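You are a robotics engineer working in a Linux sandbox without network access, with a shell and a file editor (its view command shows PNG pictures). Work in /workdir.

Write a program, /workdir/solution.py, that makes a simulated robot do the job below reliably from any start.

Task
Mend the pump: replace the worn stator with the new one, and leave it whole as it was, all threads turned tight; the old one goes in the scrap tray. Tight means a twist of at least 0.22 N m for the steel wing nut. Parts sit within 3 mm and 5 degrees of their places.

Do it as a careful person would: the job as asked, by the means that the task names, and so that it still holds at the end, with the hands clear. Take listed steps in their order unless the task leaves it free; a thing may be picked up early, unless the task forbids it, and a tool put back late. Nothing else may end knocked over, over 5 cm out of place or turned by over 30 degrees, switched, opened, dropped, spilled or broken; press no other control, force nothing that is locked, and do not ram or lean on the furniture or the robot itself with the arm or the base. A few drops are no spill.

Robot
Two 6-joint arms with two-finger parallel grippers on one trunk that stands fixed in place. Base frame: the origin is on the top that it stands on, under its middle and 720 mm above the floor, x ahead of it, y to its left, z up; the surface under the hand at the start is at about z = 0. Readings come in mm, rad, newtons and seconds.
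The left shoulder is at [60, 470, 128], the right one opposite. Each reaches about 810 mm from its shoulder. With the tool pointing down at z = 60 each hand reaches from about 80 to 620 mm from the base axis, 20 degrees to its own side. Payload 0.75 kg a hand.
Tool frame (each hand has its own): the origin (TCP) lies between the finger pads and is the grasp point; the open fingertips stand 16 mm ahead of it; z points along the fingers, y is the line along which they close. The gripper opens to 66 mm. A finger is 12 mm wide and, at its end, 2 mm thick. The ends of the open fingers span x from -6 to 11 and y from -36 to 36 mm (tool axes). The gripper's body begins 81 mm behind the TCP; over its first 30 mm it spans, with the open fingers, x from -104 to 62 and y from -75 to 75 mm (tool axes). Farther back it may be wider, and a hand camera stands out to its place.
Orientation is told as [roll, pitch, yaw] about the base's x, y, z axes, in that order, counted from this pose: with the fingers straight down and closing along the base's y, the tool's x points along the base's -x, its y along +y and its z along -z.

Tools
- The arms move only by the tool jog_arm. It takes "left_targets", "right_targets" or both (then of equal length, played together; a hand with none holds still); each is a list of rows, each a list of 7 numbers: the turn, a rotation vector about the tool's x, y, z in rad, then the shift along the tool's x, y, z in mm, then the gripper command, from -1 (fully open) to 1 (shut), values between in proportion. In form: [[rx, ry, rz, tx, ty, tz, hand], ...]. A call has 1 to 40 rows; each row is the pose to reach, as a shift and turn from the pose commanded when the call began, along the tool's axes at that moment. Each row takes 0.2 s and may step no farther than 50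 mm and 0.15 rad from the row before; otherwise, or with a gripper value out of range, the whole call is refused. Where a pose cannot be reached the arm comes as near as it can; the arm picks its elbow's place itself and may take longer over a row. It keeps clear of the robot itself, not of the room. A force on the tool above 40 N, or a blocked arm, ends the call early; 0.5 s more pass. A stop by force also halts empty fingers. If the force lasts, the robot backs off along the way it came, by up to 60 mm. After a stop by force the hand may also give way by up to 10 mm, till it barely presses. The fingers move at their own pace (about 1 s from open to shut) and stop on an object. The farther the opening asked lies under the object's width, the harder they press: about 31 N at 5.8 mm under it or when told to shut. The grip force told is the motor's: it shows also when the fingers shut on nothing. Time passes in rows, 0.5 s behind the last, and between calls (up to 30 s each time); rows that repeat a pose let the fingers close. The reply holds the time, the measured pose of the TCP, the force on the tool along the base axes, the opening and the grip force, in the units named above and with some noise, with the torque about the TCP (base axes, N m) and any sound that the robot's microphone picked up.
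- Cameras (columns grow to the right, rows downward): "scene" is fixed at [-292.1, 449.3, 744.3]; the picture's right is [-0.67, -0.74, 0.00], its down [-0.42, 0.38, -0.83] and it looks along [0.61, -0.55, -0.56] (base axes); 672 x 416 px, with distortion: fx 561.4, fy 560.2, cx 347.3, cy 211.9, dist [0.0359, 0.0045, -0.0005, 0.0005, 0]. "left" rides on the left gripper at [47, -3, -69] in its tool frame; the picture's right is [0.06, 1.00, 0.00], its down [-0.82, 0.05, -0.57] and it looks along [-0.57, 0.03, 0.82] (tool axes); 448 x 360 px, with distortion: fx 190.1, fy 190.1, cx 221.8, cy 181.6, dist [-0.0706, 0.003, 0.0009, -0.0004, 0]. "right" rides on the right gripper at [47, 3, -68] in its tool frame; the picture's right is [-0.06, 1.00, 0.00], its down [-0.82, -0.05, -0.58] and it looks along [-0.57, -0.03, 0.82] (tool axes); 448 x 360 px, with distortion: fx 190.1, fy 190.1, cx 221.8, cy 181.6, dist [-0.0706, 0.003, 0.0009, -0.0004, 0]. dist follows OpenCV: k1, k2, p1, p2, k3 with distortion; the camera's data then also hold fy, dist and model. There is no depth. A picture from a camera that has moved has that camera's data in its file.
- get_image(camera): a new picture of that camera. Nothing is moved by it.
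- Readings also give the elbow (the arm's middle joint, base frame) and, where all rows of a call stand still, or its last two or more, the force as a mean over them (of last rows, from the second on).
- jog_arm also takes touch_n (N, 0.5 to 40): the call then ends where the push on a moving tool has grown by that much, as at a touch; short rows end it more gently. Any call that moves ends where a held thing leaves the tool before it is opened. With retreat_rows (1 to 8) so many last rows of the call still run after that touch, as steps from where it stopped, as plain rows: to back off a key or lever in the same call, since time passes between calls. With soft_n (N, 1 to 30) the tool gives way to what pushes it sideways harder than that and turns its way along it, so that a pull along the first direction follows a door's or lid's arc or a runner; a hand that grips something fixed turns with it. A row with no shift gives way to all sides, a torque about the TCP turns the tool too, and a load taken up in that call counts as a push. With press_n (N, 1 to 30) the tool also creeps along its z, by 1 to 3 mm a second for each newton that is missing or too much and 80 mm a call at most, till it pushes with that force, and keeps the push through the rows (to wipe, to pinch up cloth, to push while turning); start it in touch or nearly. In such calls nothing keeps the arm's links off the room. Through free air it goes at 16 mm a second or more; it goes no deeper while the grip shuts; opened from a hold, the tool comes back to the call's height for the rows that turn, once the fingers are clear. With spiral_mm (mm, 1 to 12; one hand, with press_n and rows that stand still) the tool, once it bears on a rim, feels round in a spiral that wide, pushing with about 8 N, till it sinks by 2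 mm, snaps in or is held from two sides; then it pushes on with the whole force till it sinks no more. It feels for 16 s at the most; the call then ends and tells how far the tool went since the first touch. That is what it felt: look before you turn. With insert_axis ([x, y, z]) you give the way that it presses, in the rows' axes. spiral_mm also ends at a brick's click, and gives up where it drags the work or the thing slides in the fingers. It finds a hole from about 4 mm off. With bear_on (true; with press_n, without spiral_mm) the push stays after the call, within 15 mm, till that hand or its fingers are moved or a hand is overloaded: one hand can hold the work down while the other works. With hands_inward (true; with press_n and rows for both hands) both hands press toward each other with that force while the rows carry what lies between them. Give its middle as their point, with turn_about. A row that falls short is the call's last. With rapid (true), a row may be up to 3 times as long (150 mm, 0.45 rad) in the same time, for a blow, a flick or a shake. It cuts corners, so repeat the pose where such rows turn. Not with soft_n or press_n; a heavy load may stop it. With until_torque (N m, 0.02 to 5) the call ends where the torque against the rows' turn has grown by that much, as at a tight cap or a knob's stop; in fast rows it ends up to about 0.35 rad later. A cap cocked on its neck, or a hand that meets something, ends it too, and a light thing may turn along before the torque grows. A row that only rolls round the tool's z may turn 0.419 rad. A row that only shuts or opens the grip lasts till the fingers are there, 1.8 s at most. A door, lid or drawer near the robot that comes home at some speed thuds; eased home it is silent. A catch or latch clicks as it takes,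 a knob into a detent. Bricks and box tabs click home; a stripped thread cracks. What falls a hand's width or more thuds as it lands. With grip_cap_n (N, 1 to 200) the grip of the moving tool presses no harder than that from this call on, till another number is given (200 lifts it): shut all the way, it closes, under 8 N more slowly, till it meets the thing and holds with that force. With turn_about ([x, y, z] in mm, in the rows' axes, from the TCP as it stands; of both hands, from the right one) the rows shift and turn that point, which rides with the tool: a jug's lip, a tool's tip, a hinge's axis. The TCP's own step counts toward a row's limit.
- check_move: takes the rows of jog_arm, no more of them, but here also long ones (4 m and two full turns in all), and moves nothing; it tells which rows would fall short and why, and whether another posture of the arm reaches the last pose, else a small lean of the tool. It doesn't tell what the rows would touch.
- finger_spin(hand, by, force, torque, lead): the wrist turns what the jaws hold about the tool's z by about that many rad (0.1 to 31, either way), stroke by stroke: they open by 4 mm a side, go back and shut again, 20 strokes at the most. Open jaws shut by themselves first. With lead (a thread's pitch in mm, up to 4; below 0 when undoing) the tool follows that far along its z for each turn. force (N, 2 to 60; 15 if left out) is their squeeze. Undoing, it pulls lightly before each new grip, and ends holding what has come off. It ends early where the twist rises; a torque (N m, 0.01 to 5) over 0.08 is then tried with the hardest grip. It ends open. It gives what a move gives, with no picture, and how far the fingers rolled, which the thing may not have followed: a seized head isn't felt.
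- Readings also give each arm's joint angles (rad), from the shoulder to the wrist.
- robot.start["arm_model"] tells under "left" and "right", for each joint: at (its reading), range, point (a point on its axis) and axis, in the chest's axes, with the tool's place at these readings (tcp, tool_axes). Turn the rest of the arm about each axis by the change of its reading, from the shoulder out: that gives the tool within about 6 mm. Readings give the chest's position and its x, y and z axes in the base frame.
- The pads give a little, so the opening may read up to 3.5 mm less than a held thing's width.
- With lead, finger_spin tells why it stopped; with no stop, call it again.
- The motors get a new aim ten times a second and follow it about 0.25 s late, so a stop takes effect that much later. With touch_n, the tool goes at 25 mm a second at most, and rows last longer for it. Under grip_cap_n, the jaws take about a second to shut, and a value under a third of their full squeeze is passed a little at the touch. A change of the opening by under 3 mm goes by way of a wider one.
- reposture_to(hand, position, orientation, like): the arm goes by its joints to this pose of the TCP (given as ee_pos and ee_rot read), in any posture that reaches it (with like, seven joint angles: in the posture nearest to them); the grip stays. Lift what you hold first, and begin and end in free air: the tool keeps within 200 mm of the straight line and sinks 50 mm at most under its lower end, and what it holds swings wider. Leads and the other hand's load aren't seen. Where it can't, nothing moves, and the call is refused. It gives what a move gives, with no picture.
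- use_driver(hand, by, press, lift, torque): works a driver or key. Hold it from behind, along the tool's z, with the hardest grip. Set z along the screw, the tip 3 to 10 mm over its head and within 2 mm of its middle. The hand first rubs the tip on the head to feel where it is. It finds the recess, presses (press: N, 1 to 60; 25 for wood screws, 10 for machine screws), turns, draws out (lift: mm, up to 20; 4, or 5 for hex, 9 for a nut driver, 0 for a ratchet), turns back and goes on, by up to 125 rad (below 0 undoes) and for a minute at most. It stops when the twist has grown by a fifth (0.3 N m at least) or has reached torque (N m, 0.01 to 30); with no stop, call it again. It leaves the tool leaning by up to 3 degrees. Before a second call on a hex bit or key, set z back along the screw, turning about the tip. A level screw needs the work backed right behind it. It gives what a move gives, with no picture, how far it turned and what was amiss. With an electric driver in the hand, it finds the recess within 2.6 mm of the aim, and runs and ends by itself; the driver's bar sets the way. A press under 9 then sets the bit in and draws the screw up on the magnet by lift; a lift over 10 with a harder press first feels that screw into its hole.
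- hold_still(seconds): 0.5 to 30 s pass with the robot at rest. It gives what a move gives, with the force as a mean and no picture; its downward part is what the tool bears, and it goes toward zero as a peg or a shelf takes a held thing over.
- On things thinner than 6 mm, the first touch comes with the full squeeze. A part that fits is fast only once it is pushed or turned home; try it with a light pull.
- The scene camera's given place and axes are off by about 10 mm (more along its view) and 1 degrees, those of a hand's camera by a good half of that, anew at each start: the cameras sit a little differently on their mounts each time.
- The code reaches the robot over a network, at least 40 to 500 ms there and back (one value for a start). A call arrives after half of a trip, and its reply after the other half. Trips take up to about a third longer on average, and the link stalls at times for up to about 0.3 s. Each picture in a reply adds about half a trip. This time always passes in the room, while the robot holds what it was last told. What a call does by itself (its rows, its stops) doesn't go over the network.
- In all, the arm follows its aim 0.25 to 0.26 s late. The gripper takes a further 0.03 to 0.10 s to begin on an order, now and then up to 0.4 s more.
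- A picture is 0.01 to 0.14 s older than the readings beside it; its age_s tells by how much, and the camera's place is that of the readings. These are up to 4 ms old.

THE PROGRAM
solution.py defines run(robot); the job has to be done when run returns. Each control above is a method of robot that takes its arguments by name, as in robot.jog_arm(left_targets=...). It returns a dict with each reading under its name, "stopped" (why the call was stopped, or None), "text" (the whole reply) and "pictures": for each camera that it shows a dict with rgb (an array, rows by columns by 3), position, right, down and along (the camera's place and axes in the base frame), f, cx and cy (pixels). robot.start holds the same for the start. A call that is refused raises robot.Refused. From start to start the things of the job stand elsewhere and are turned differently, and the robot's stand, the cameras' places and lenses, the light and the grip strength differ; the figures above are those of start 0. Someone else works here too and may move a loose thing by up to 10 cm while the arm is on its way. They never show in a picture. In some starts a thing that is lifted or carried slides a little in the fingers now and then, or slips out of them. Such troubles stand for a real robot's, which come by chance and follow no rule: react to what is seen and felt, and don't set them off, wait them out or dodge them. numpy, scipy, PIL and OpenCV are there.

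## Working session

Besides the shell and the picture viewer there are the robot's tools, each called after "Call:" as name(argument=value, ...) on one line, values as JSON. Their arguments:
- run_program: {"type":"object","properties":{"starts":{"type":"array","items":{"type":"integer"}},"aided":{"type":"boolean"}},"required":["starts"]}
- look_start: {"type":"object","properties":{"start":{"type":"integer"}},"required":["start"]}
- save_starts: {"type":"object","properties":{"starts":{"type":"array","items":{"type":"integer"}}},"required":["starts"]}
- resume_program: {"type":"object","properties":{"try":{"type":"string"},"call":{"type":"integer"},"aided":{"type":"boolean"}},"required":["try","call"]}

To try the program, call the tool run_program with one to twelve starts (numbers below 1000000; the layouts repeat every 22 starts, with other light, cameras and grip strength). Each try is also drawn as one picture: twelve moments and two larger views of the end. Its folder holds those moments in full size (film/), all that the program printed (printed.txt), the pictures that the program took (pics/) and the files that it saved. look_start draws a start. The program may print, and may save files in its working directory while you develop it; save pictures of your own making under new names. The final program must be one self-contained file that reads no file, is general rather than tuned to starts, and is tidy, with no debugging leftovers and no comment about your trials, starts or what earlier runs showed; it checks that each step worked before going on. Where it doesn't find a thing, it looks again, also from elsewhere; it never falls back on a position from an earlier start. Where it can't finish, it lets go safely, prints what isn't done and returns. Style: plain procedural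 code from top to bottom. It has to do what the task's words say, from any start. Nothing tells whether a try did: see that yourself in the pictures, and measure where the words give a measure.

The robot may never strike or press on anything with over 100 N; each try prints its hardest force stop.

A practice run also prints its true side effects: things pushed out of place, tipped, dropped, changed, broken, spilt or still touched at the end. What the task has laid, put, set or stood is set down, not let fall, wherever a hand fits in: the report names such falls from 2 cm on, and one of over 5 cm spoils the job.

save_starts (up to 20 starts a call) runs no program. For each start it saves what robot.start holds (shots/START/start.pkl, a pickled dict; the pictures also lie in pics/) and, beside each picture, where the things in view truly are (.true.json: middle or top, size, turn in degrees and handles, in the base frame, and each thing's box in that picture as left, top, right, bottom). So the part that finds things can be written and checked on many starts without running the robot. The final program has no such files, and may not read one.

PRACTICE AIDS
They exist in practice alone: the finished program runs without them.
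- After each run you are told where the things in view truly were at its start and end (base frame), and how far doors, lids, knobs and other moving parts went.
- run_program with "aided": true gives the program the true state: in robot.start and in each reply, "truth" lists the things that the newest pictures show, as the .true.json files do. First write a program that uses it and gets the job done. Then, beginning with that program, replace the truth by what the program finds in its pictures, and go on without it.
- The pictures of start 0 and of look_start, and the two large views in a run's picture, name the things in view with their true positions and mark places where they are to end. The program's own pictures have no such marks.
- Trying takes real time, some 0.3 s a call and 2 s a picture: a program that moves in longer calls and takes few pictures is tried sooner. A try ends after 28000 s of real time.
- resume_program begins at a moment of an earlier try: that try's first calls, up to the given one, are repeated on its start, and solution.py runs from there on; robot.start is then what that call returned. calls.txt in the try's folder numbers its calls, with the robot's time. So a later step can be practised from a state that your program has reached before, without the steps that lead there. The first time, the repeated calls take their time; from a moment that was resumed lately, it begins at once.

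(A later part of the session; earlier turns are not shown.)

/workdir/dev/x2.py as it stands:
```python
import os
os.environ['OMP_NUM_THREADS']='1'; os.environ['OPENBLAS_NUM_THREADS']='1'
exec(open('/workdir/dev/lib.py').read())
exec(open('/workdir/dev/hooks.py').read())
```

Call:
resume_program(try="020_start2", call=360, aided=true)

```text
start 2: the program ran to its end; ended at 1075 s after 218 calls; force stops 0; side effects: none; picture: runs/022_start2/film.png
truly, at the start (base frame, mm): new stator middle [167.0, 153.0, 36.0], turned -101.0 degrees; pump outlet flange middle [277.0, -50.0, 153.0], turned -90.0 degrees; steel wing nut middle [277.0, 12.0, 151.0], turned -90.0 degrees; steel wing nut middle [277.0, -112.0, 151.0], turned -90.0 degrees; worn stator middle [277.0, -50.0, 80.0], turned -90.0 degrees; scrap tray top [315.0, -291.0, 4.0], turned -54.0 degrees; mould partition middle [328.0, 479.0, 29.0], turned -90.0 degrees; mould partition middle [328.0, 437.0, 29.0], turned -90.0 degrees; mould partition middle [328.0, 521.0, 29.0], turned -90.0 degrees; mould partition middle [242.0, 479.0, 29.0], turned -90.0 degrees; mould partition middle [242.0, 437.0, 29.0], turned -90.0 degrees; mould partition middle [242.0, 521.0, 29.0], turned -90.0 degrees; mould partition middle [328.0, 563.0, 29.0], turned -90.0 degrees; mould partition middle [242.0, 563.0, 29.0], turned -90.0 degrees; mould yoke middle [325.0, 375.0, 9.0], turned -90.0 degrees; scrap tray middle [315.0, -291.0, 20.0], turned -54.0 degrees
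truly, at the end (base frame, mm): new stator middle [277.0, -50.0, 80.0], turned -86.0 degrees; pump seal ring middle [277.0, -50.0, 122.0], turned -76.0 degrees; pump outlet flange middle [277.0, -50.0, 153.0], turned -90.0 degrees; steel wing nut middle [277.0, 12.0, 151.0], turned -128.0 degrees; steel wing nut middle [277.0, -112.0, 152.0], turned -10.0 degrees; worn stator middle [318.0, -292.0, 40.0], turned -114.0 degrees; scrap tray top [315.0, -291.0, 4.0], turned -54.0 degrees; mould yoke middle [325.0, 319.0, 9.0], turned -90.0 degrees; mould partition middle [242.0, 437.0, 29.0], turned -90.0 degrees; scrap tray middle [315.0, -291.0, 20.0], turned -54.0 degrees; mould yoke middle [325.0, 375.0, 9.0], turned -90.0 degrees; mould partition middle [328.0, 437.0, 29.0], turned -90.0 degrees; mould partition middle [242.0, 479.0, 29.0], turned -90.0 degrees; mould partition middle [328.0, 479.0, 29.0], turned -90.0 degrees; mould partition middle [242.0, 521.0, 29.0], turned -90.0 degrees; mould partition middle [328.0, 521.0, 29.0], turned -90.0 degrees
-0.2 0.5 -0.4 1.5 -1.1 -3.0] T[277, -112] foot 140 yaw -10 tilt 0
    tight 1.69 0.16 14.20 [0.3 1.0 3.0] [-0.2 0.5 -0.4 1.5 -1.1 -3.0] T[277, -112] foot 140 yaw -10 tilt 0
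    tight 1.73 0.48 14.30 [0.6 0.0 2.4] [-0.2 0.5 -1.7 1.5 -1.1 -3.0] T[277, -112] foot 140 yaw -10 tilt 0
    turned 1.68
    look right False 0.78 [0.2 -0.3 -0.1] [-0.7 -0.1 0.4]
    recognise right wing nut 1 0.83 [274.3 -110.0 139.9] 79.65
    left [274.3 -110.0 139.9] 79.65 [1.1 -0.2 -0.4 1.6 -0.0 5.8] T[277, -112] foot 140 yaw -10 tilt 0
    travel right [273.7 -109.6 204.9] [273.7 -109.6 225.0] [229.9 -300.0 298.0] [229.9 -300.0 298.0] head 68.75 room 23.51 slack 158.86
      arrived None [-2.4 1.7 7.2] aim-read [2.4 -1.7 -2.3] droop 0.00
    travel left [231.1 298.0 297.9] [231.1 298.0 297.9] [273.9 13.6 225.0] [273.9 13.6 208.8] head -128.95 room 29.16 slack 15.88
      arrived None [0.8 -2.2 -16.4] aim-read [-0.8 2.1 21.5] droop 0.00
    look left False 0.76 [0.0 0.0 -0.0] [0.1 -0.1 0.5]
    recognise left wing nut 1 0.80 [274.2 14.1 139.3] -38.04
      lower [3.1 1.4] F [1.6 -2.5 0.5] borne -2.00
      lower [3.0 0.5] F [1.4 -4.7 0.7] borne -0.80
    look left False 0.76 [0.0 -0.0 0.1] [-0.3 0.1 0.0]
    recognise left wing nut 1 0.70 [274.2 14.0 139.2] -37.69
      lower [0.7 16.3] F [1.3 -4.1 1.5] borne 0.80
      lower [0.9 6.5] F [1.6 -4.7 1.1] borne 0.00
      lower [1.0 2.4] F [1.6 -3.9 0.4] borne -0.70
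      lower [0.8 1.0] F [2.2 -3.6 0.9] borne 0.00
    at grip -0.81 0.26 1.00 T[277, 12] foot 140 yaw -128 tilt 0
    tstroke 139.15 1.52 143.63 13.70 [0.1 -0.7 0.6] -0.05 stopped in row 8 (left hand): the torque grew by the amount asked; the commanded pose is now the measured one [-2.5 -0.1 0.4 0.2 1.4 22.2] T[277, 12] foot 140 yaw -128 tilt 0
    tight 1.52 -0.05 13.70 [0.1 -0.7 0.6] [-2.5 -0.1 0.4 0.2 1.4 22.2] T[277, 12] foot 140 yaw -128 tilt 0
    tight 1.56 0.33 13.80 [-2.1 -0.3 1.1] [-2.6 -0.2 -0.6 0.2 1.4 22.2] T[277, 12] foot 140 yaw -128 tilt 0
    tight 1.59 0.55 14.00 [-2.6 2.1 1.1] [-2.5 -0.2 -1.0 0.4 1.4 22.2] T[277, 12] foot 140 yaw -128 tilt 0
    turned 0.44
    look left False 0.77 [-0.1 -0.0 -0.0] [-0.1 -0.0 -0.5]
    recognise left wing nut 1 0.73 [274.2 14.1 139.1] -37.54
    left [274.2 14.1 139.1] -37.54 [-2.6 -0.2 -0.1 0.0 1.4 19.9] T[277, 12] foot 140 yaw -128 tilt 0
    travel left [276.3 15.3 244.6] [230.3 300.0 298.0] head -68.75 room 52.78 slack 153.00
      arrived None [0.5 -8.5 -3.5] aim-read [-0.7 8.4 8.4] droop 0.00
The pump is mended.
```

```bash
cd /workdir; grep -v "lower \|colour" runs/022_start2/printed.txt | cut -c1-230
```

```text
STEP 9 transfer right wing nut time 670.00
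    travel right [277.7 -45.9 220.9] [277.7 -45.9 260.0] [143.5 -96.7 260.0] [143.5 -96.7 71.1] head 60.17 room -1.32 slack 193.20
      arrived None [0.6 0.1 10.3] aim-read [-0.6 0.0 -5.3] droop 0.00
    look right False 0.84 [-0.2 -0.1 -0.1] [0.7 0.1 -1.5]
    recognise right wing nut 1 0.83 [144.5 -98.8 1.5] 150.02
    look right False 0.83 [-0.0 -0.1 -0.2] [-0.0 0.8 0.1]
    recognise right wing nut 1 0.82 [144.1 -98.5 1.5] 149.59
    at grip 0.04 0.75 -0.42 T[147, -101] foot 0 yaw -120 tilt 0
    look right too little of the pump
    held right wing nut False 0.80 [-0.1 -0.1 22.6] [0.2 0.3 -0.1] at [143.4 -98.5 28.8]
    travel right [143.4 -98.4 51.4] [143.4 -98.4 225.0] [274.3 -110.0 225.0] [274.3 -110.0 201.2] head 110.27 room -8.38 slack 100.88
      arrived None [-1.9 1.7 9.6] aim-read [1.9 -1.6 -4.6] droop 0.00
    look right False 0.81 [-0.1 -0.2 -0.0] [-0.9 -0.1 0.4]
    held right wing nut False 0.86 [-0.4 -0.2 23.0] [-0.2 0.9 0.1] at [272.2 -108.0 188.0]
    look right False 0.80 [-0.0 -0.1 0.0] [-0.1 0.3 -0.1]
    held right wing nut False 0.83 [-0.4 -0.1 23.0] [-0.1 0.5 0.0] at [275.0 -109.8 163.2]
    enter [0.0 0.0] 146.89 [1.2 -0.6] T[277, -112] foot 147 yaw -70 tilt 0
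      tug 4 -0.01 3.10 14.80
      tug 7 -0.00 0.00 14.80
      tug 10 -0.00 -1.90 14.80
      tug 13 0.11 -7.70 14.80
      tug 16 0.11 -10.80 14.80
    tstroke 146.16 2.70 149.05 14.80 [0.5 3.0 -0.3] 0.08 None [-0.4 0.1 -0.9 1.7 -2.6 -0.6] T[277, -112] foot 146 yaw -93 tilt 0
    tstroke 145.54 2.70 147.86 14.80 [0.9 2.9 0.0] 0.04 None [-0.3 0.2 -1.0 1.6 -3.2 0.3] T[277, -112] foot 146 yaw 88 tilt 0
    tstroke 144.91 2.70 147.33 14.00 [3.3 7.3 0.0] 0.05 None [-0.7 0.5 -1.3 1.5 -4.9 0.9] T[277, -112] foot 145 yaw -91 tilt 0
    tstroke 144.29 2.70 146.97 14.70 [2.5 5.2 0.6] 0.06 None [-0.3 0.4 -1.1 1.6 -3.3 1.3] T[277, -112] foot 144 yaw 89 tilt 0
    tstroke 143.66 2.70 146.65 13.60 [2.5 5.0 -0.2] 0.06 None [-0.4 0.3 -1.1 1.5 -4.1 1.5] T[277, -112] foot 144 yaw -74 tilt 0
    tstroke 143.04 2.70 146.24 13.60 [3.1 6.4 -1.4] 0.05 None [-0.6 0.4 -1.2 1.6 -4.8 1.6] T[277, -112] foot 143 yaw 108 tilt 0
    tstroke 142.41 2.70 146.04 13.60 [2.4 5.5 0.0] 0.04 None [-0.5 0.3 -1.2 1.5 -4.4 1.3] T[277, -112] foot 142 yaw -71 tilt 0
    tstroke 141.79 2.70 145.56 13.60 [1.1 3.6 1.1] 0.06 None [-0.1 0.1 -1.1 1.6 -3.0 1.1] T[277, -112] foot 142 yaw 109 tilt 0
    tstroke 141.16 2.70 145.06 13.60 [0.2 2.0 -0.4] 0.06 None [-0.1 0.1 -1.1 1.8 -3.0 0.8] T[277, -112] foot 141 yaw -70 tilt 0
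    tstroke 140.54 2.70 144.37 13.60 [0.2 2.0 -0.3] 0.08 None [-0.1 0.1 -1.1 1.6 -2.6 0.7] T[277, -112] foot 141 yaw 110 tilt 0
    tstroke 140.40 0.25 143.95 13.60 [-0.7 1.3 0.1] 0.06 None [0.0 -0.0 -1.1 1.7 -1.8 0.7] T[277, -112] foot 140 yaw 71 tilt 0
    look right False 0.82 [0.2 0.1 0.0] [0.2 -0.2 0.1]
    recognise right wing nut 1 0.77 [274.2 -109.9 140.4] 160.40
    left [274.2 -109.9 140.4] 160.40 [1.1 -0.3 0.1 0.2 2.0 9.1] T[277, -112] foot 140 yaw 70 tilt 0
STEP 10 transfer left wing nut time 798.10
    travel right [275.6 -110.7 207.1] [275.6 -110.7 225.0] [229.9 -300.0 298.0] [229.9 -300.0 298.0] head 68.75 room 25.55 slack 158.96
      arrived None [-1.6 0.4 6.1] aim-read [1.6 -0.4 -1.1] droop 0.00
    travel left [230.0 299.4 303.7] [230.0 299.4 303.7] [154.5 11.3 120.0] [154.5 11.3 69.3] head -119.87 room 18.05 slack 103.66
      arrived None [3.9 0.3 2.1] aim-read [-3.9 -0.3 3.0] droop 0.00
    look left too little of the pump
    recognise left wing nut 1 0.74 [154.9 12.9 -0.1] -29.86
    look left too little of the pump
    recognise left wing nut 1 0.69 [154.7 12.3 -0.1] -28.55
    at grip -0.21 -1.64 -1.25 T[158, 12] foot 0 yaw -120 tilt 0
    look left too little of the pump
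    held left wing nut False 0.75 [-0.2 -0.1 19.2] [0.2 0.3 -1.1] at [152.8 13.6 33.0]
    travel left [153.1 13.6 52.3] [153.1 13.6 225.0] [274.2 14.3 225.0] [274.2 14.3 197.8] head -13.27 room 17.79 slack 21.45
      arrived None [0.0 -2.6 -12.0] aim-read [-0.0 2.5 17.1] droop 0.00
    look left False 0.74 [-0.1 -0.3 -0.1] [-1.7 -0.9 -0.4]
    held left wing nut False 0.76 [-0.5 -0.0 19.8] [0.0 -0.2 -0.2] at [272.9 13.6 186.1]
    look left False 0.77 [-0.1 0.0 0.0] [-0.3 0.8 0.2]
    held left wing nut False 0.78 [-0.7 -0.0 19.9] [0.1 -0.2 0.1] at [275.8 14.4 163.4]
    enter [0.0 0.0] 146.52 [0.3 -1.0] T[277, 12] foot 147 yaw -14 tilt 0
      tug 4 0.00 1.30 15.00
      tug 7 0.12 -2.90 15.00
      tug 10 0.14 -4.70 15.00
      tug 13 0.16 -6.70 15.00
      tug 16 0.18 -9.20 15.00
    tstroke 146.16 2.70 146.89 15.00 [-0.4 2.6 0.1] 0.05 None [-1.5 0.4 -0.6 -3.9 -1.7 7.3] T[277, 12] foot 146 yaw -39 tilt 0
    tstroke 145.53 2.70 147.99 15.00 [0.2 1.5 0.0] 0.05 None [-1.3 0.4 -1.0 -4.4 -1.3 7.2] T[277, 12] foot 145 yaw 143 tilt 0
    tstroke 144.91 2.70 147.19 15.00 [1.2 -0.2 3.2] 0.07 None [-1.6 0.3 -0.9 -3.4 -2.1 8.0] T[277, 12] foot 145 yaw -35 tilt 0
    tstroke 144.28 2.70 149.19 14.70 [-1.0 2.0 2.7] 0.06 None [-1.6 0.4 -0.7 -3.2 -2.1 6.2] T[277, 12] foot 144 yaw 148 tilt 0
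    tstroke 143.66 2.70 147.39 14.20 [0.2 2.1 2.3] 0.08 None [-1.6 0.4 -0.9 -3.1 -2.3 6.5] T[277, 12] foot 144 yaw -16 tilt 0
    tstroke 143.03 2.70 146.68 14.10 [-1.2 1.8 0.2] 0.06 None [-1.4 0.4 -0.9 -3.8 -1.8 6.4] T[277, 12] foot 143 yaw 165 tilt 0
    tstroke 142.41 2.70 145.49 14.20 [0.6 0.1 5.0] 0.05 None [-1.6 0.4 -0.9 -3.2 -2.2 6.9] T[277, 12] foot 142 yaw -15 tilt 0
    tstroke 141.78 2.70 146.29 14.10 [-1.2 3.9 0.3] 0.06 None [-1.6 0.4 -0.8 -3.6 -1.8 5.7] T[277, 12] foot 142 yaw 165 tilt 0
    tstroke 141.16 2.70 142.69 14.10 [1.5 -0.7 4.7] 0.06 None [-1.4 0.3 -0.9 -3.9 -1.9 8.1] T[277, 12] foot 141 yaw -15 tilt 0
    tstroke 140.53 2.70 143.69 14.10 [-0.2 0.0 0.8] 0.07 None [-1.4 0.4 -0.9 -4.3 -1.4 7.7] T[277, 12] foot 141 yaw 165 tilt 0
    tstroke 140.40 0.22 144.27 14.20 [0.8 -1.3 1.1] 0.05 None [-1.3 0.3 -0.8 -4.0 -1.3 7.0] T[277, 12] foot 140 yaw 127 tilt 0
    look left False 0.72 [0.0 0.1 -0.0] [0.4 -0.1 0.0]
    recognise left wing nut 1 0.66 [274.3 14.2 140.4] 36.55
    left [274.3 14.2 140.4] 36.55 [-1.3 0.2 -0.2 -3.0 -1.7 6.6] T[277, 12] foot 140 yaw 127 tilt 0
STEP 11 tighten_in_turn  time 937.80
    travel left [274.5 11.9 203.2] [274.5 11.9 225.0] [274.7 13.7 225.0] [274.7 13.7 209.9] head -53.45 room 21.55 slack 15.20
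      arrived None [4.6 -2.0 -10.2] aim-read [-4.6 1.9 15.3] droop 0.00
    look left False 0.76 [0.0 -0.0 -0.0] [-0.1 -0.1 -0.6]
    recognise left wing nut 1 0.69 [274.3 14.2 140.4] 36.69
    look left False 0.77 [0.1 0.0 -0.0] [0.0 0.3 0.2]
    recognise left wing nut 1 0.70 [274.2 14.2 140.3] 36.08
    at grip 0.10 1.81 -0.04 T[277, 12] foot 140 yaw 127 tilt 0
    tstroke 139.74 2.70 143.81 14.80 [-0.4 -0.3 -2.2] 0.08 None [-2.0 -0.1 -0.3 -1.5 0.5 14.4] T[277, 12] foot 140 yaw -38 tilt 0
    tstroke 139.45 1.05 144.49 13.80 [0.4 0.0 2.1] -0.02 stopped in row 20 (left hand): the torque grew by the amount asked; the commanded pose is now the measured one [-1.8 -0.1 0.1 -1.9 0.1 12.8] T[277, 12] foot 140 yaw -99 tilt
    tight 1.05 -0.02 13.80 [0.4 0.0 2.1] [-1.8 -0.1 0.1 -1.9 0.1 12.8] T[277, 12] foot 140 yaw -99 tilt 0
    tight 1.09 0.26 13.80 [-0.4 -1.5 0.5] [-1.7 -0.2 -1.4 -1.9 0.1 12.8] T[277, 12] foot 140 yaw -100 tilt 0
    tight 1.12 0.32 13.80 [-0.2 -2.4 0.1] [-1.7 -0.1 -1.4 -1.8 0.1 12.8] T[277, 12] foot 140 yaw -101 tilt 0
    tight 1.16 0.33 13.90 [-0.7 -1.4 0.0] [-1.8 -0.1 -1.5 -1.8 0.2 12.8] T[277, 12] foot 140 yaw -102 tilt 0
    tight 1.19 0.36 13.90 [-0.1 -1.7 1.8] [-1.8 -0.1 -1.2 -1.8 0.2 12.8] T[277, 12] foot 140 yaw -104 tilt 0
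    tight 1.23 0.34 13.90 [-0.2 -1.3 0.2] [-1.7 -0.1 -1.4 -1.8 0.2 12.8] T[277, 12] foot 140 yaw -106 tilt 0
    tstroke 139.38 1.60 144.43 14.20 [-0.7 1.3 5.9] 0.29 stopped in row 6 (left hand): the torque grew by the amount asked; the commanded pose is now the measured one [-1.7 -0.0 0.1 -1.9 0.3 12.9] T[277, 12] foot 140 yaw -127 tilt
    tight 1.60 0.29 14.20 [-0.7 1.3 5.9] [-1.7 -0.0 0.1 -1.9 0.3 12.9] T[277, 12] foot 140 yaw -127 tilt 0
    tight 1.64 0.45 14.20 [-1.7 0.9 4.1] [-1.6 -0.0 -1.2 -1.9 0.3 13.0] T[277, 12] foot 140 yaw -128 tilt 0
    tight 1.67 0.56 14.40 [-1.3 2.6 0.9] [-1.7 -0.1 -1.3 -1.8 0.3 13.0] T[277, 12] foot 140 yaw -129 tilt 0
    turned 4.72
    look left False 0.72 [-0.1 -0.0 -0.1] [0.8 0.7 -0.0]
    recognise left wing nut 1 0.76 [274.3 14.1 139.3] -38.95
    left [274.3 14.1 139.3] -38.95 [-1.4 0.1 -0.1 -1.3 -1.0 10.9] T[277, 12] foot 140 yaw -129 tilt 0
    travel left [274.2 15.1 204.9] [274.2 15.1 225.0] [230.3 300.0 298.0] [230.3 300.0 298.0] head -68.75 room 24.19 slack 152.77
      arrived None [1.8 -4.0 0.3] aim-read [-1.8 3.9 4.6] droop 0.00
    travel right [227.7 -302.3 304.2] [274.4 -109.4 209.9] head 70.40 room 29.08 slack 95.57
      arrived None [-0.2 -4.0 6.1] aim-read [0.3 4.0 -1.0] droop 0.00
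    look right False 0.81 [0.0 0.0 -0.1] [-0.0 0.2 -0.6]
    recognise right wing nut 1 0.80 [274.2 -109.9 140.3] 160.74
    look right False 0.80 [-0.1 0.1 -0.0] [0.7 -0.1 -0.2]
    recognise right wing nut 1 0.82 [274.2 -109.9 140.2] 160.93
    at grip -0.52 0.75 0.89 T[277, -112] foot 140 yaw 71 tilt 0
    tstroke 139.97 0.85 141.81 14.00 [0.4 -0.1 2.9] -0.08 stopped in row 16 (right hand): the torque grew by the amount asked; the commanded pose is now the measured one [-0.2 0.5 -0.4 1.4 -0.8 -3.1] T[277, -112] foot 140 yaw 35 t
    tight 0.85 -0.08 14.00 [0.4 -0.1 2.9] [-0.2 0.5 -0.4 1.4 -0.8 -3.1] T[277, -112] foot 140 yaw 35 tilt 0
    tight 0.88 0.21 14.00 [0.7 0.0 0.5] [-0.1 0.5 -1.6 1.4 -0.8 -3.1] T[277, -112] foot 140 yaw 35 tilt 0
    tight 0.92 0.21 14.10 [-1.7 -0.2 0.3] [-0.2 0.5 -1.8 1.4 -0.8 -3.0] T[277, -112] foot 140 yaw 34 tilt 0
    tight 0.95 0.25 14.20 [0.8 -0.5 0.8] [-0.2 0.5 -1.6 1.4 -0.8 -3.1] T[277, -112] foot 140 yaw 33 tilt 0
    tight 0.99 0.23 14.30 [-1.2 0.1 2.3] [-0.2 0.6 -1.7 1.4 -0.8 -3.0] T[277, -112] foot 140 yaw 31 tilt 0
    tight 1.02 0.30 14.20 [0.6 0.1 1.9] [-0.2 0.5 -2.0 1.5 -0.8 -3.0] T[277, -112] foot 140 yaw 30 tilt 0
    tstroke 139.85 1.69 141.74 14.20 [0.3 1.0 3.0] 0.16 stopped in row 10 (right hand): the torque grew by the amount asked; the commanded pose is now the measured one [-0.2 0.5 -0.4 1.5 -1.1 -3.0] T[277, -112] foot 140 yaw -10 ti
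    tight 1.69 0.16 14.20 [0.3 1.0 3.0] [-0.2 0.5 -0.4 1.5 -1.1 -3.0] T[277, -112] foot 140 yaw -10 tilt 0
    tight 1.73 0.48 14.30 [0.6 0.0 2.4] [-0.2 0.5 -1.7 1.5 -1.1 -3.0] T[277, -112] foot 140 yaw -10 tilt 0
    turned 1.68
    look right False 0.78 [0.2 -0.3 -0.1] [-0.7 -0.1 0.4]
    recognise right wing nut 1 0.83 [274.3 -110.0 139.9] 79.65
    left [274.3 -110.0 139.9] 79.65 [1.1 -0.2 -0.4 1.6 -0.0 5.8] T[277, -112] foot 140 yaw -10 tilt 0
    travel right [273.7 -109.6 204.9] [273.7 -109.6 225.0] [229.9 -300.0 298.0] [229.9 -300.0 298.0] head 68.75 room 23.51 slack 158.86
      arrived None [-2.4 1.7 7.2] aim-read [2.4 -1.7 -2.3] droop 0.00
    travel left [231.1 298.0 297.9] [231.1 298.0 297.9] [273.9 13.6 225.0] [273.9 13.6 208.8] head -128.95 room 29.16 slack 15.88
      arrived None [0.8 -2.2 -16.4] aim-read [-0.8 2.1 21.5] droop 0.00
    look left False 0.76 [0.0 0.0 -0.0] [0.1 -0.1 0.5]
    recognise left wing nut 1 0.80 [274.2 14.1 139.3] -38.04
    look left False 0.76 [0.0 -0.0 0.1] [-0.3 0.1 0.0]
    recognise left wing nut 1 0.70 [274.2 14.0 139.2] -37.69
    at grip -0.81 0.26 1.00 T[277, 12] foot 140 yaw -128 tilt 0
    tstroke 139.15 1.52 143.63 13.70 [0.1 -0.7 0.6] -0.05 stopped in row 8 (left hand): the torque grew by the amount asked; the commanded pose is now the measured one [-2.5 -0.1 0.4 0.2 1.4 22.2] T[277, 12] foot 140 yaw -128 tilt
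    tight 1.52 -0.05 13.70 [0.1 -0.7 0.6] [-2.5 -0.1 0.4 0.2 1.4 22.2] T[277, 12] foot 140 yaw -128 tilt 0
    tight 1.56 0.33 13.80 [-2.1 -0.3 1.1] [-2.6 -0.2 -0.6 0.2 1.4 22.2] T[277, 12] foot 140 yaw -128 tilt 0
    tight 1.59 0.55 14.00 [-2.6 2.1 1.1] [-2.5 -0.2 -1.0 0.4 1.4 22.2] T[277, 12] foot 140 yaw -128 tilt 0
    turned 0.44
    look left False 0.77 [-0.1 -0.0 -0.0] [-0.1 -0.0 -0.5]
    recognise left wing nut 1 0.73 [274.2 14.1 139.1] -37.54
    left [274.2 14.1 139.1] -37.54 [-2.6 -0.2 -0.1 0.0 1.4 19.9] T[277, 12] foot 140 yaw -128 tilt 0
    travel left [276.3 15.3 244.6] [230.3 300.0 298.0] head -68.75 room 52.78 slack 153.00
      arrived None [0.5 -8.5 -3.5] aim-read [-0.7 8.4 8.4] droop 0.00
The pump is mended.
```

View /workdir/runs/022_start2/film.png

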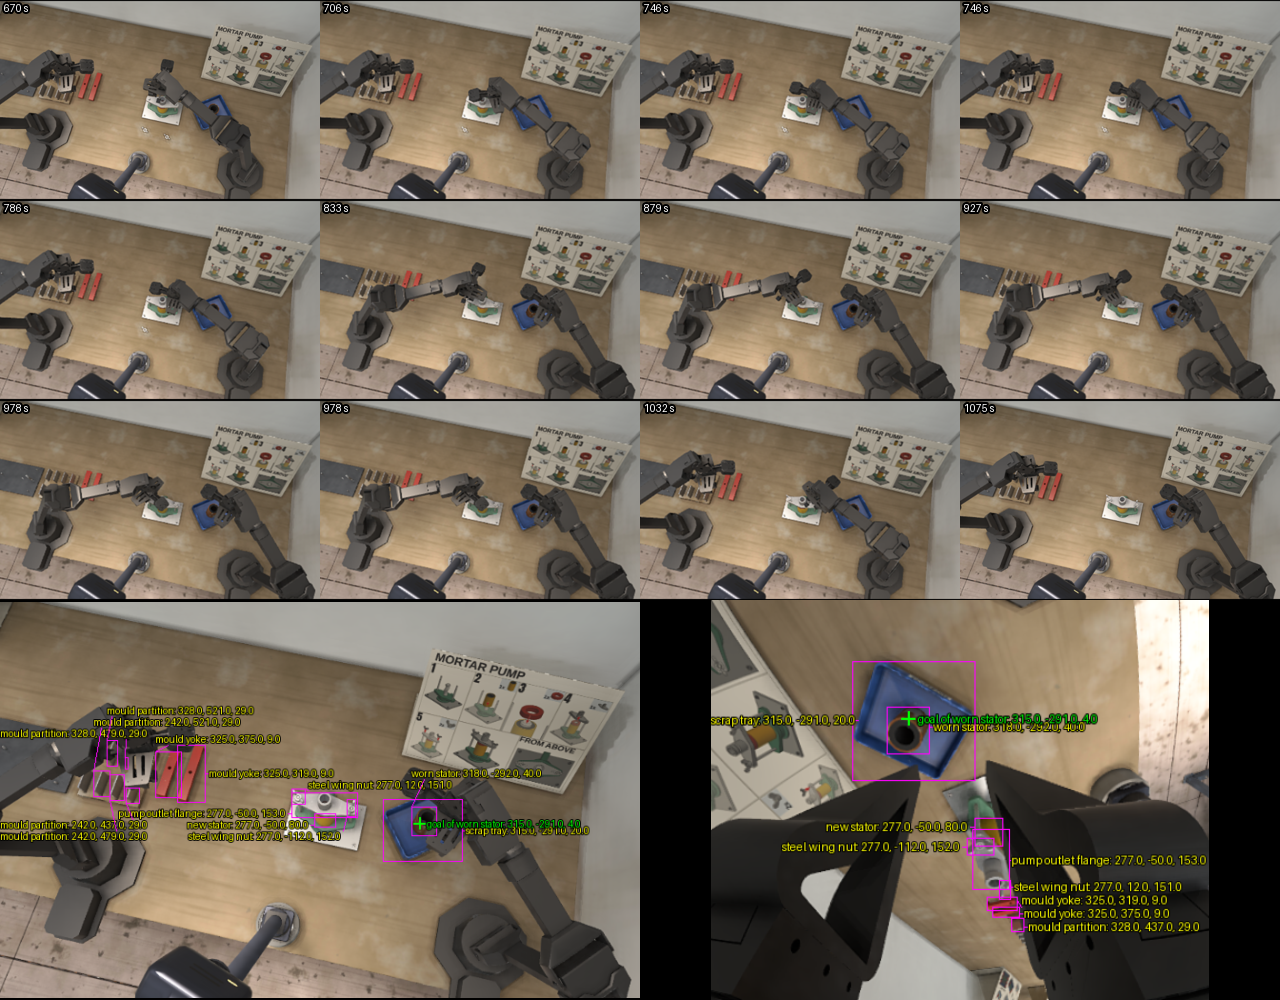

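```bash
cd /workdir; ls; ls src dev runs; wc -l src/*; cat solution.py
```

```text
dev
pics
runs
shots
solution.py
src
start0
dev:
F.pkl
G.pkl
MO.pkl
__pycache__
arm.py
fing2.py
geo.py
hooks.py
lib.py
mock.py
mont.py
nutfit.py
old_g_work.py
partfit.py
partfit2.py
poses005.pkl
poslog.py
pv.py
x.py
x2.py

runs:
003_start0
004_start0
005_start0
005_start2
005_start3
005_start4
005_start5
005_start9
006_start9
007_start9
008_start0
008_start9
009_start0
010_start0
011_start0
012_start0
013_start0
014_start0
015_start0
016_start0
016_start2
017_start0
018_start0
019_start0
019_start2
020_start0
020_start2
021_start2
022_start2

src:
a_geom.py
b_shapes.py
c_parts.py
d_fit.py
e_arm.py
f1_find.py
f2_see.py
g_room.py
h_handle.py
i_nuts.py
j_job.py
  101 src/a_geom.py
   57 src/b_shapes.py
  112 src/c_parts.py
  177 src/d_fit.py
  297 src/e_arm.py
  124 src/f1_find.py
  187 src/f2_see.py
  150 src/g_room.py
  301 src/h_handle.py
  130 src/i_nuts.py
  169 src/j_job.py
 1805 total
exec(open('/workdir/dev/x2.py').read())
def run(robot):
    drive(robot,resume=('/workdir/runs/020_start2/state_16.pkl',9))
```

```bash
cd /workdir; cat src/a_geom.py src/b_shapes.py src/c_parts.py
```

```text
import cv2
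import numpy as np
from scipy.spatial.transform import Rotation

# ---------------------------------------------------------------- geometry

DOWN = np.diag([-1.0, 1.0, -1.0])       # tool axes with the fingers straight down
UP = np.array([0.0, 0.0, 1.0])


def frame(axes=np.eye(3), place=(0, 0, 0)):
    pose = np.eye(4)
    pose[:3, :3] = axes
    pose[:3, 3] = place
    return pose


def shift(x=0.0, y=0.0, z=0.0):
    return frame(place=(x, y, z))


def turn(vector):
    return frame(cv2.Rodrigues(np.array(vector, float))[0])


def spin(angle):
    return turn([0.0, 0.0, angle])


def twist(q):
    """The pose for a rotation vector followed by a shift."""
    return shift(*q[3:6]) @ turn(q[:3])


def untwist(pose):
    return np.r_[Rotation.from_matrix(pose[:3, :3]).as_rotvec(), pose[:3, 3]]


def inverse(pose):
    return frame(pose[:3, :3].T, -pose[:3, :3].T @ pose[:3, 3])


def carry(pose, points):
    return np.asarray(points, float) @ pose[:3, :3].T + pose[:3, 3]


def yaw_of(pose):
    return float(np.arctan2(pose[1, 0] - pose[0, 1], pose[0, 0] + pose[1, 1]))


def length(vector):
    return float(np.linalg.norm(vector))


def wrap(angle, period=2 * np.pi):
    return (angle + period / 2) % period - period / 2


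def grid(*axes):
    return np.stack(np.meshgrid(*axes, indexing="ij"), axis=-1).reshape(-1, len(axes))


def twists(qs):
    poses = np.tile(np.eye(4), (len(qs), 1, 1))
    poses[:, :3, :3] = Rotation.from_rotvec(qs[:, :3]).as_matrix()
    poses[:, :3, 3] = qs[:, 3:]
    return poses


def project(picture, points):
    """Pixels of points given in the camera's frame."""
    depth = np.maximum(points[:, 2], 1.0)
    x, y = points[:, 0] / depth, points[:, 1] / depth
    k1, k2, p1, p2, k3 = picture["dist"]
    r2 = np.minimum(x * x + y * y, 3.5)
    gain = 1 + r2 * (k1 + r2 * (k2 + r2 * k3))
    u = x * gain + 2 * p1 * x * y + p2 * (r2 + 2 * x * x)
    v = y * gain + 2 * p2 * x * y + p1 * (r2 + 2 * y * y)
    return np.c_[picture["f"] * u + picture["cx"], picture["fy"] * v + picture["cy"]]


def rays(picture, pixels):
    """Directions, in the camera's frame, that pixels look along."""
    pixels = np.asarray(pixels, float).reshape(-1, 2)
    scale = np.array([picture["f"], picture["fy"]])
    flat = (pixels - [picture["cx"], picture["cy"]]) / scale
    for _ in range(12):
        flat = flat + (pixels - project(picture, 10 * np.c_[flat, np.ones(len(flat))])) / scale
    return np.c_[flat, np.ones(len(flat))]


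def on_plane(picture, camera, pixels, height):
    """Where pixels meet the level plane at that height."""
    ways = rays(picture, pixels) @ camera[:3, :3].T
    reach = (height - camera[2, 3]) / np.minimum(ways[:, 2], -1e-3)
    return camera[:3, 3] + ways * reach[:, None]


def told_camera(picture):
    axes = np.array([picture["right"], picture["down"], picture["along"]], float).T
    return frame(Rotation.from_matrix(axes).as_matrix(), picture["position"])
# ---------------------------------------------------------------- shapes
# A shape holds sample points on its edges with their tangents, upright barrels (whose outline
# depends on the view) and convex solids that hide what lies behind them.

SKIN = 0.25     # solids are shrunk by this much, so that they do not hide their own edges


def shape(edges=(), barrels=(), solids=()):
    return {"edges": np.vstack([np.zeros((0, 6)), *edges]), "barrels": list(barrels),
            "solids": list(solids)}


def placed(edges, pose):
    return np.c_[carry(pose, edges[:, :3]), edges[:, 3:] @ pose[:3, :3].T]


def line(a, b, count):
    a, b = np.array(a, float), np.array(b, float)
    along = (np.arange(count)[:, None] + 0.5) / count
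    return np.c_[a + along * (b - a), np.tile((b - a) / length(b - a), (count, 1))]


def circle(radius, z, count, x=0.0, y=0.0):
    a = (np.arange(count) + 0.5) * 2 * np.pi / count
    return np.c_[x + radius * np.cos(a), y + radius * np.sin(a), z + 0 * a,
                 -np.sin(a), np.cos(a), 0 * a]


def outline(corners, z, counts):
    ends = zip(corners, np.roll(corners, -1, axis=0), counts)
    return np.vstack([line([*a, z], [*b, z], n) for a, b, n in ends if n])


def prism(corners, z0, z1, pose=np.eye(4)):
    """The faces of a convex upright prism whose corners run anticlockwise."""
    corners = np.array(corners, float)
    sides = np.roll(corners, -1, axis=0) - corners
    normals = np.c_[sides[:, 1], -sides[:, 0]] / np.linalg.norm(sides, axis=1)[:, None]
    faces = np.c_[normals, np.zeros(len(corners)), np.sum(normals * corners, axis=1)]
    faces = np.vstack([faces, [0, 0, 1, z1], [0, 0, -1, -z0]])
    normals = faces[:, :3] @ pose[:3, :3].T
    return np.c_[normals, faces[:, 3] + normals @ pose[:3, 3] - SKIN]


def drum(radius, z0, z1, x=0.0, y=0.0, sides=20):
    return prism(circle(radius, 0, sides, x, y)[:, :2], z0, z1)


def rectangle(x, y):
    return np.array([[x, -y], [x, y], [-x, y], [-x, -y]], float)


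def lozenge(quarter):
    """The outline of a two-bolt flange that lies along y, from its corners in one quarter."""
    quarter = np.array(quarter, float)
    half = np.vstack([quarter[::-1] * [1, -1], quarter])
    return np.vstack([half, -half])
# ---------------------------------------------------------------- the things of the job
# The pump's frame lies on the bench under the rotor, with the rods along y and the inlet along x.
# A loose part's frame lies in the middle of its underside. Sizes are in mm.

ROD_Y = 62.0
ROD_TOP = 150.6
ROTOR_TOP = 125.7
SEAT = {"stator": 44.0, "ring": 116.0, "flange": 128.0, "nut": 140.0}
ENTRY = {"stator": ROTOR_TOP, "ring": ROTOR_TOP, "flange": ROD_TOP, "nut": ROD_TOP}
FINGERTIP = np.array([3.0, 0.0, 18.5])


def pump_shape():
    plate, body = rectangle(59.4, 94.4), lozenge([(36.0, 5.0), (12.0, 75.4)])
    runs = [20, 0, 20, 4] * 2
    rods = (-ROD_Y, ROD_Y)
    return shape(
        [outline(plate, 7.4, [40, 28, 40, 28]), outline(body, 44.0, runs), outline(body, 33.0, runs),
         circle(39.7, 8.6, 40), circle(10.1, ROTOR_TOP, 20)] + [circle(2.5, 151.2, 8, 0, y) for y in rods],
        [(0, y, 3.95, 46, 148, 26) for y in rods],
        [prism(plate, 0, 7.4), prism(body, 33, 44), drum(28, 0, 33, sides=12),
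         drum(13.5, 44, 122, sides=10)] + [drum(3.95, 44, 149.5, 0, y, 8) for y in rods])


def stator_shape():
    return shape([circle(25.9, 0, 40), circle(25.9, 72, 44), circle(22.6, 72, 36), circle(14.3, 72, 28)],
                 [(0, 0, 25.9, 2, 70, 18)], [drum(25.9, 0, 72)])


def ring_shape():
    return shape([circle(25.85, 0.3, 40), circle(25.85, 12.1, 48), circle(14.3, 12.1, 32)],
                 [(0, 0, 25.85, 1, 11, 4)], [drum(25.85, 0.3, 12.1)])


def flange_shape():
    plate = lozenge([(26.0, 4.3), (9.5, 71.4), (4.3, 75.7)])
    runs = [2, 20, 3, 20, 2, 3] * 2
    return shape([outline(plate, 0.3, runs), outline(plate, 12, runs), circle(15.9, 12, 24),
                  circle(15.9, 50, 32), circle(10.9, 51.2, 24)]
                 + [circle(4.7, 12, 16, 0, y) for y in (-ROD_Y, ROD_Y)],
                 [(0, 0, 15.9, 14, 34, 8)], [prism(plate, 0.3, 12), drum(15.9, 12, 50)])


def tray_shape():
    rim, floor, runs = rectangle(78.3, 64.0), rectangle(73.3, 58.5), [20, 26] * 2
    walls = [rectangle(1, 64) + [x, 0] for x in (-77, 77)] + [rectangle(78, 1) + [0, y] for y in (-62.5, 62.5)]
    return shape([outline(rim, 38, runs), outline(rim, 0.5, runs), outline(floor, 4, runs)], [],
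                 [prism(wall, 0, 38) for wall in walls] + [prism(floor, 0, 4)])


def nut_shape():
    wing = np.array([[8.9, 4.0], [19.9, 13.5], [19.9, 20.4], [17.1, 22.6], [11.0, 22.6], [6.3, 11.35]])
    edges = [circle(7.95, 11.35, 24), circle(7.95, 0, 20), circle(4.24, 11.35, 12)]
    solids = [drum(7.95, 0, 11.35, sides=12)]
    for side in (0, np.pi):
        upright = spin(side) @ frame([[0, 0, 1], [1, 0, 0], [0, 1, 0]])
        rim = np.vstack([outline(wing, x, [6, 3, 2, 3, 6, 0]) for x in (-1.95, 1.95)]
                        + [line([*corner, -1.95], [*corner, 1.95], 2) for corner in wing[1:5]])
        edges.append(placed(rim, upright))
        solids.append(prism(wing, -1.95, 1.95, upright))
    return shape(edges, [(0, 0, 7.95, 1, 10, 4)], solids)


def finger_shape(opening):
    """The outline edges of both fingers, in the tool's frame."""
    edges = np.vstack([line([-4.07, 0.68, 12], [-26.72, 7.03, -50], 30),
                       line([8.74, 3.43, 15], [15.69, 18.86, -20], 24),
                       line([7.0, 0.1, 18.57], [-1.0, 0.0, 18.34], 8)]) + [0, opening / 2, 0, 0, 0, 0]
    return shape([edges, edges * [1, -1, 1, 1, -1, 1]])


def finger_mask(picture, mount, opening):
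    """The pixels that the fingers cover, with a margin."""
    blade = np.array([[8, 0, 18.6], [-2, 0, 18.4], [8, 2, 18.6], [-30, 8, -60], [-30, 34, -60],
                      [19, 27, -38], [19, 5, -38]], float)
    knuckle = np.array([[x, y, z] for x, z in ((17, -26), (25, -38), (29, -50), (-25, -60))
                        for y in (5, 34)], float)
    mask = np.zeros(picture["rgb"].shape[:2], np.uint8)
    for side in (-1, 1):
        for corners in (blade, knuckle):
            corners = carry(inverse(mount), (corners + [0, opening / 2, 0]) * [1, side, 1])
            points = np.vstack([corners + t * (corner - corners)
                                for corner in corners for t in (0.1, 0.25, 0.5, 1)])
            hull = cv2.convexHull(project(picture, points[points[:, 2] > 4]).astype(np.int32))
            cv2.fillConvexPoly(mask, hull, 1)
    return cv2.dilate(mask, cv2.getStructuringElement(cv2.MORPH_ELLIPSE, (7, 7))) > 0


def hand_points(opening):
    """Points on the surfaces of the gripper that could meet something, in the tool's frame."""
    levels = [(18.5, -2, 8, 2), (0, -8, 12, 10), (-20, -16, 17, 19), (-40, -23, 27, 28), (-60, -30, 29, 34)]
    fingers = [[x, side * (opening / 2 + y), z] for z, back, front, thick in levels for side in (-1, 1)
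               for x in np.linspace(back, front, 3) for y in (0, thick / 2, thick)]
    return np.vstack([fingers, grid([45, 58, 70], [-22, -7, 7, 22], [-56]),
                      grid(np.linspace(-104, 70, 11), np.linspace(-75, 75, 9), [-81])])


SHAPES = {"pump": pump_shape(), "stator": stator_shape(), "ring": ring_shape(),
          "flange": flange_shape(), "nut": nut_shape(), "tray": tray_shape()}

# The turn after which a thing looks the same (0: round), and its height.
PERIOD = {"stator": 0.0, "ring": 0.0, "flange": np.pi, "nut": np.pi, "tray": np.pi}
HEIGHT = {"stator": 72.0, "ring": 12.0, "flange": 51.0, "nut": 23.0, "tray": 40.0}

# The room that things take up, as rounded blocks: middle, half sizes, rounding, top.
BULK = {"pump": [(0, 0, 60, 95, 0, 9), (0, 0, 0, 20, 38, 44), (0, 0, 0, 62, 16, 44), (0, 0, 72, 0, 14, 40),
                 (0, 0, 0, 0, 14, ROTOR_TOP), (0, -ROD_Y, 0, 0, 4, ROD_TOP), (0, ROD_Y, 0, 0, 4, ROD_TOP)],
        "stator": [(0, 0, 0, 0, 26, 72)], "ring": [(0, 0, 0, 0, 26, 12)], "nut": [(0, 0, 0, 12, 8, 23)],
        "flange": [(0, 0, 0, 62, 14, 12), (0, 0, 0, 14, 26, 12), (0, 0, 0, 0, 16, 51)],
        "tray": [(0, 0, 76, 61, 0, 4), (-76, 0, 0, 61, 3, 40), (76, 0, 0, 61, 3, 40),
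                 (0, -61, 76, 0, 3, 40), (0, 61, 76, 0, 3, 40)],
        "trunk": [(0, 0, 0, 0, 62, 40), (0, 0, 0, 0, 45, 110), (0, 0, 0, 0, 28, 600)]}
```

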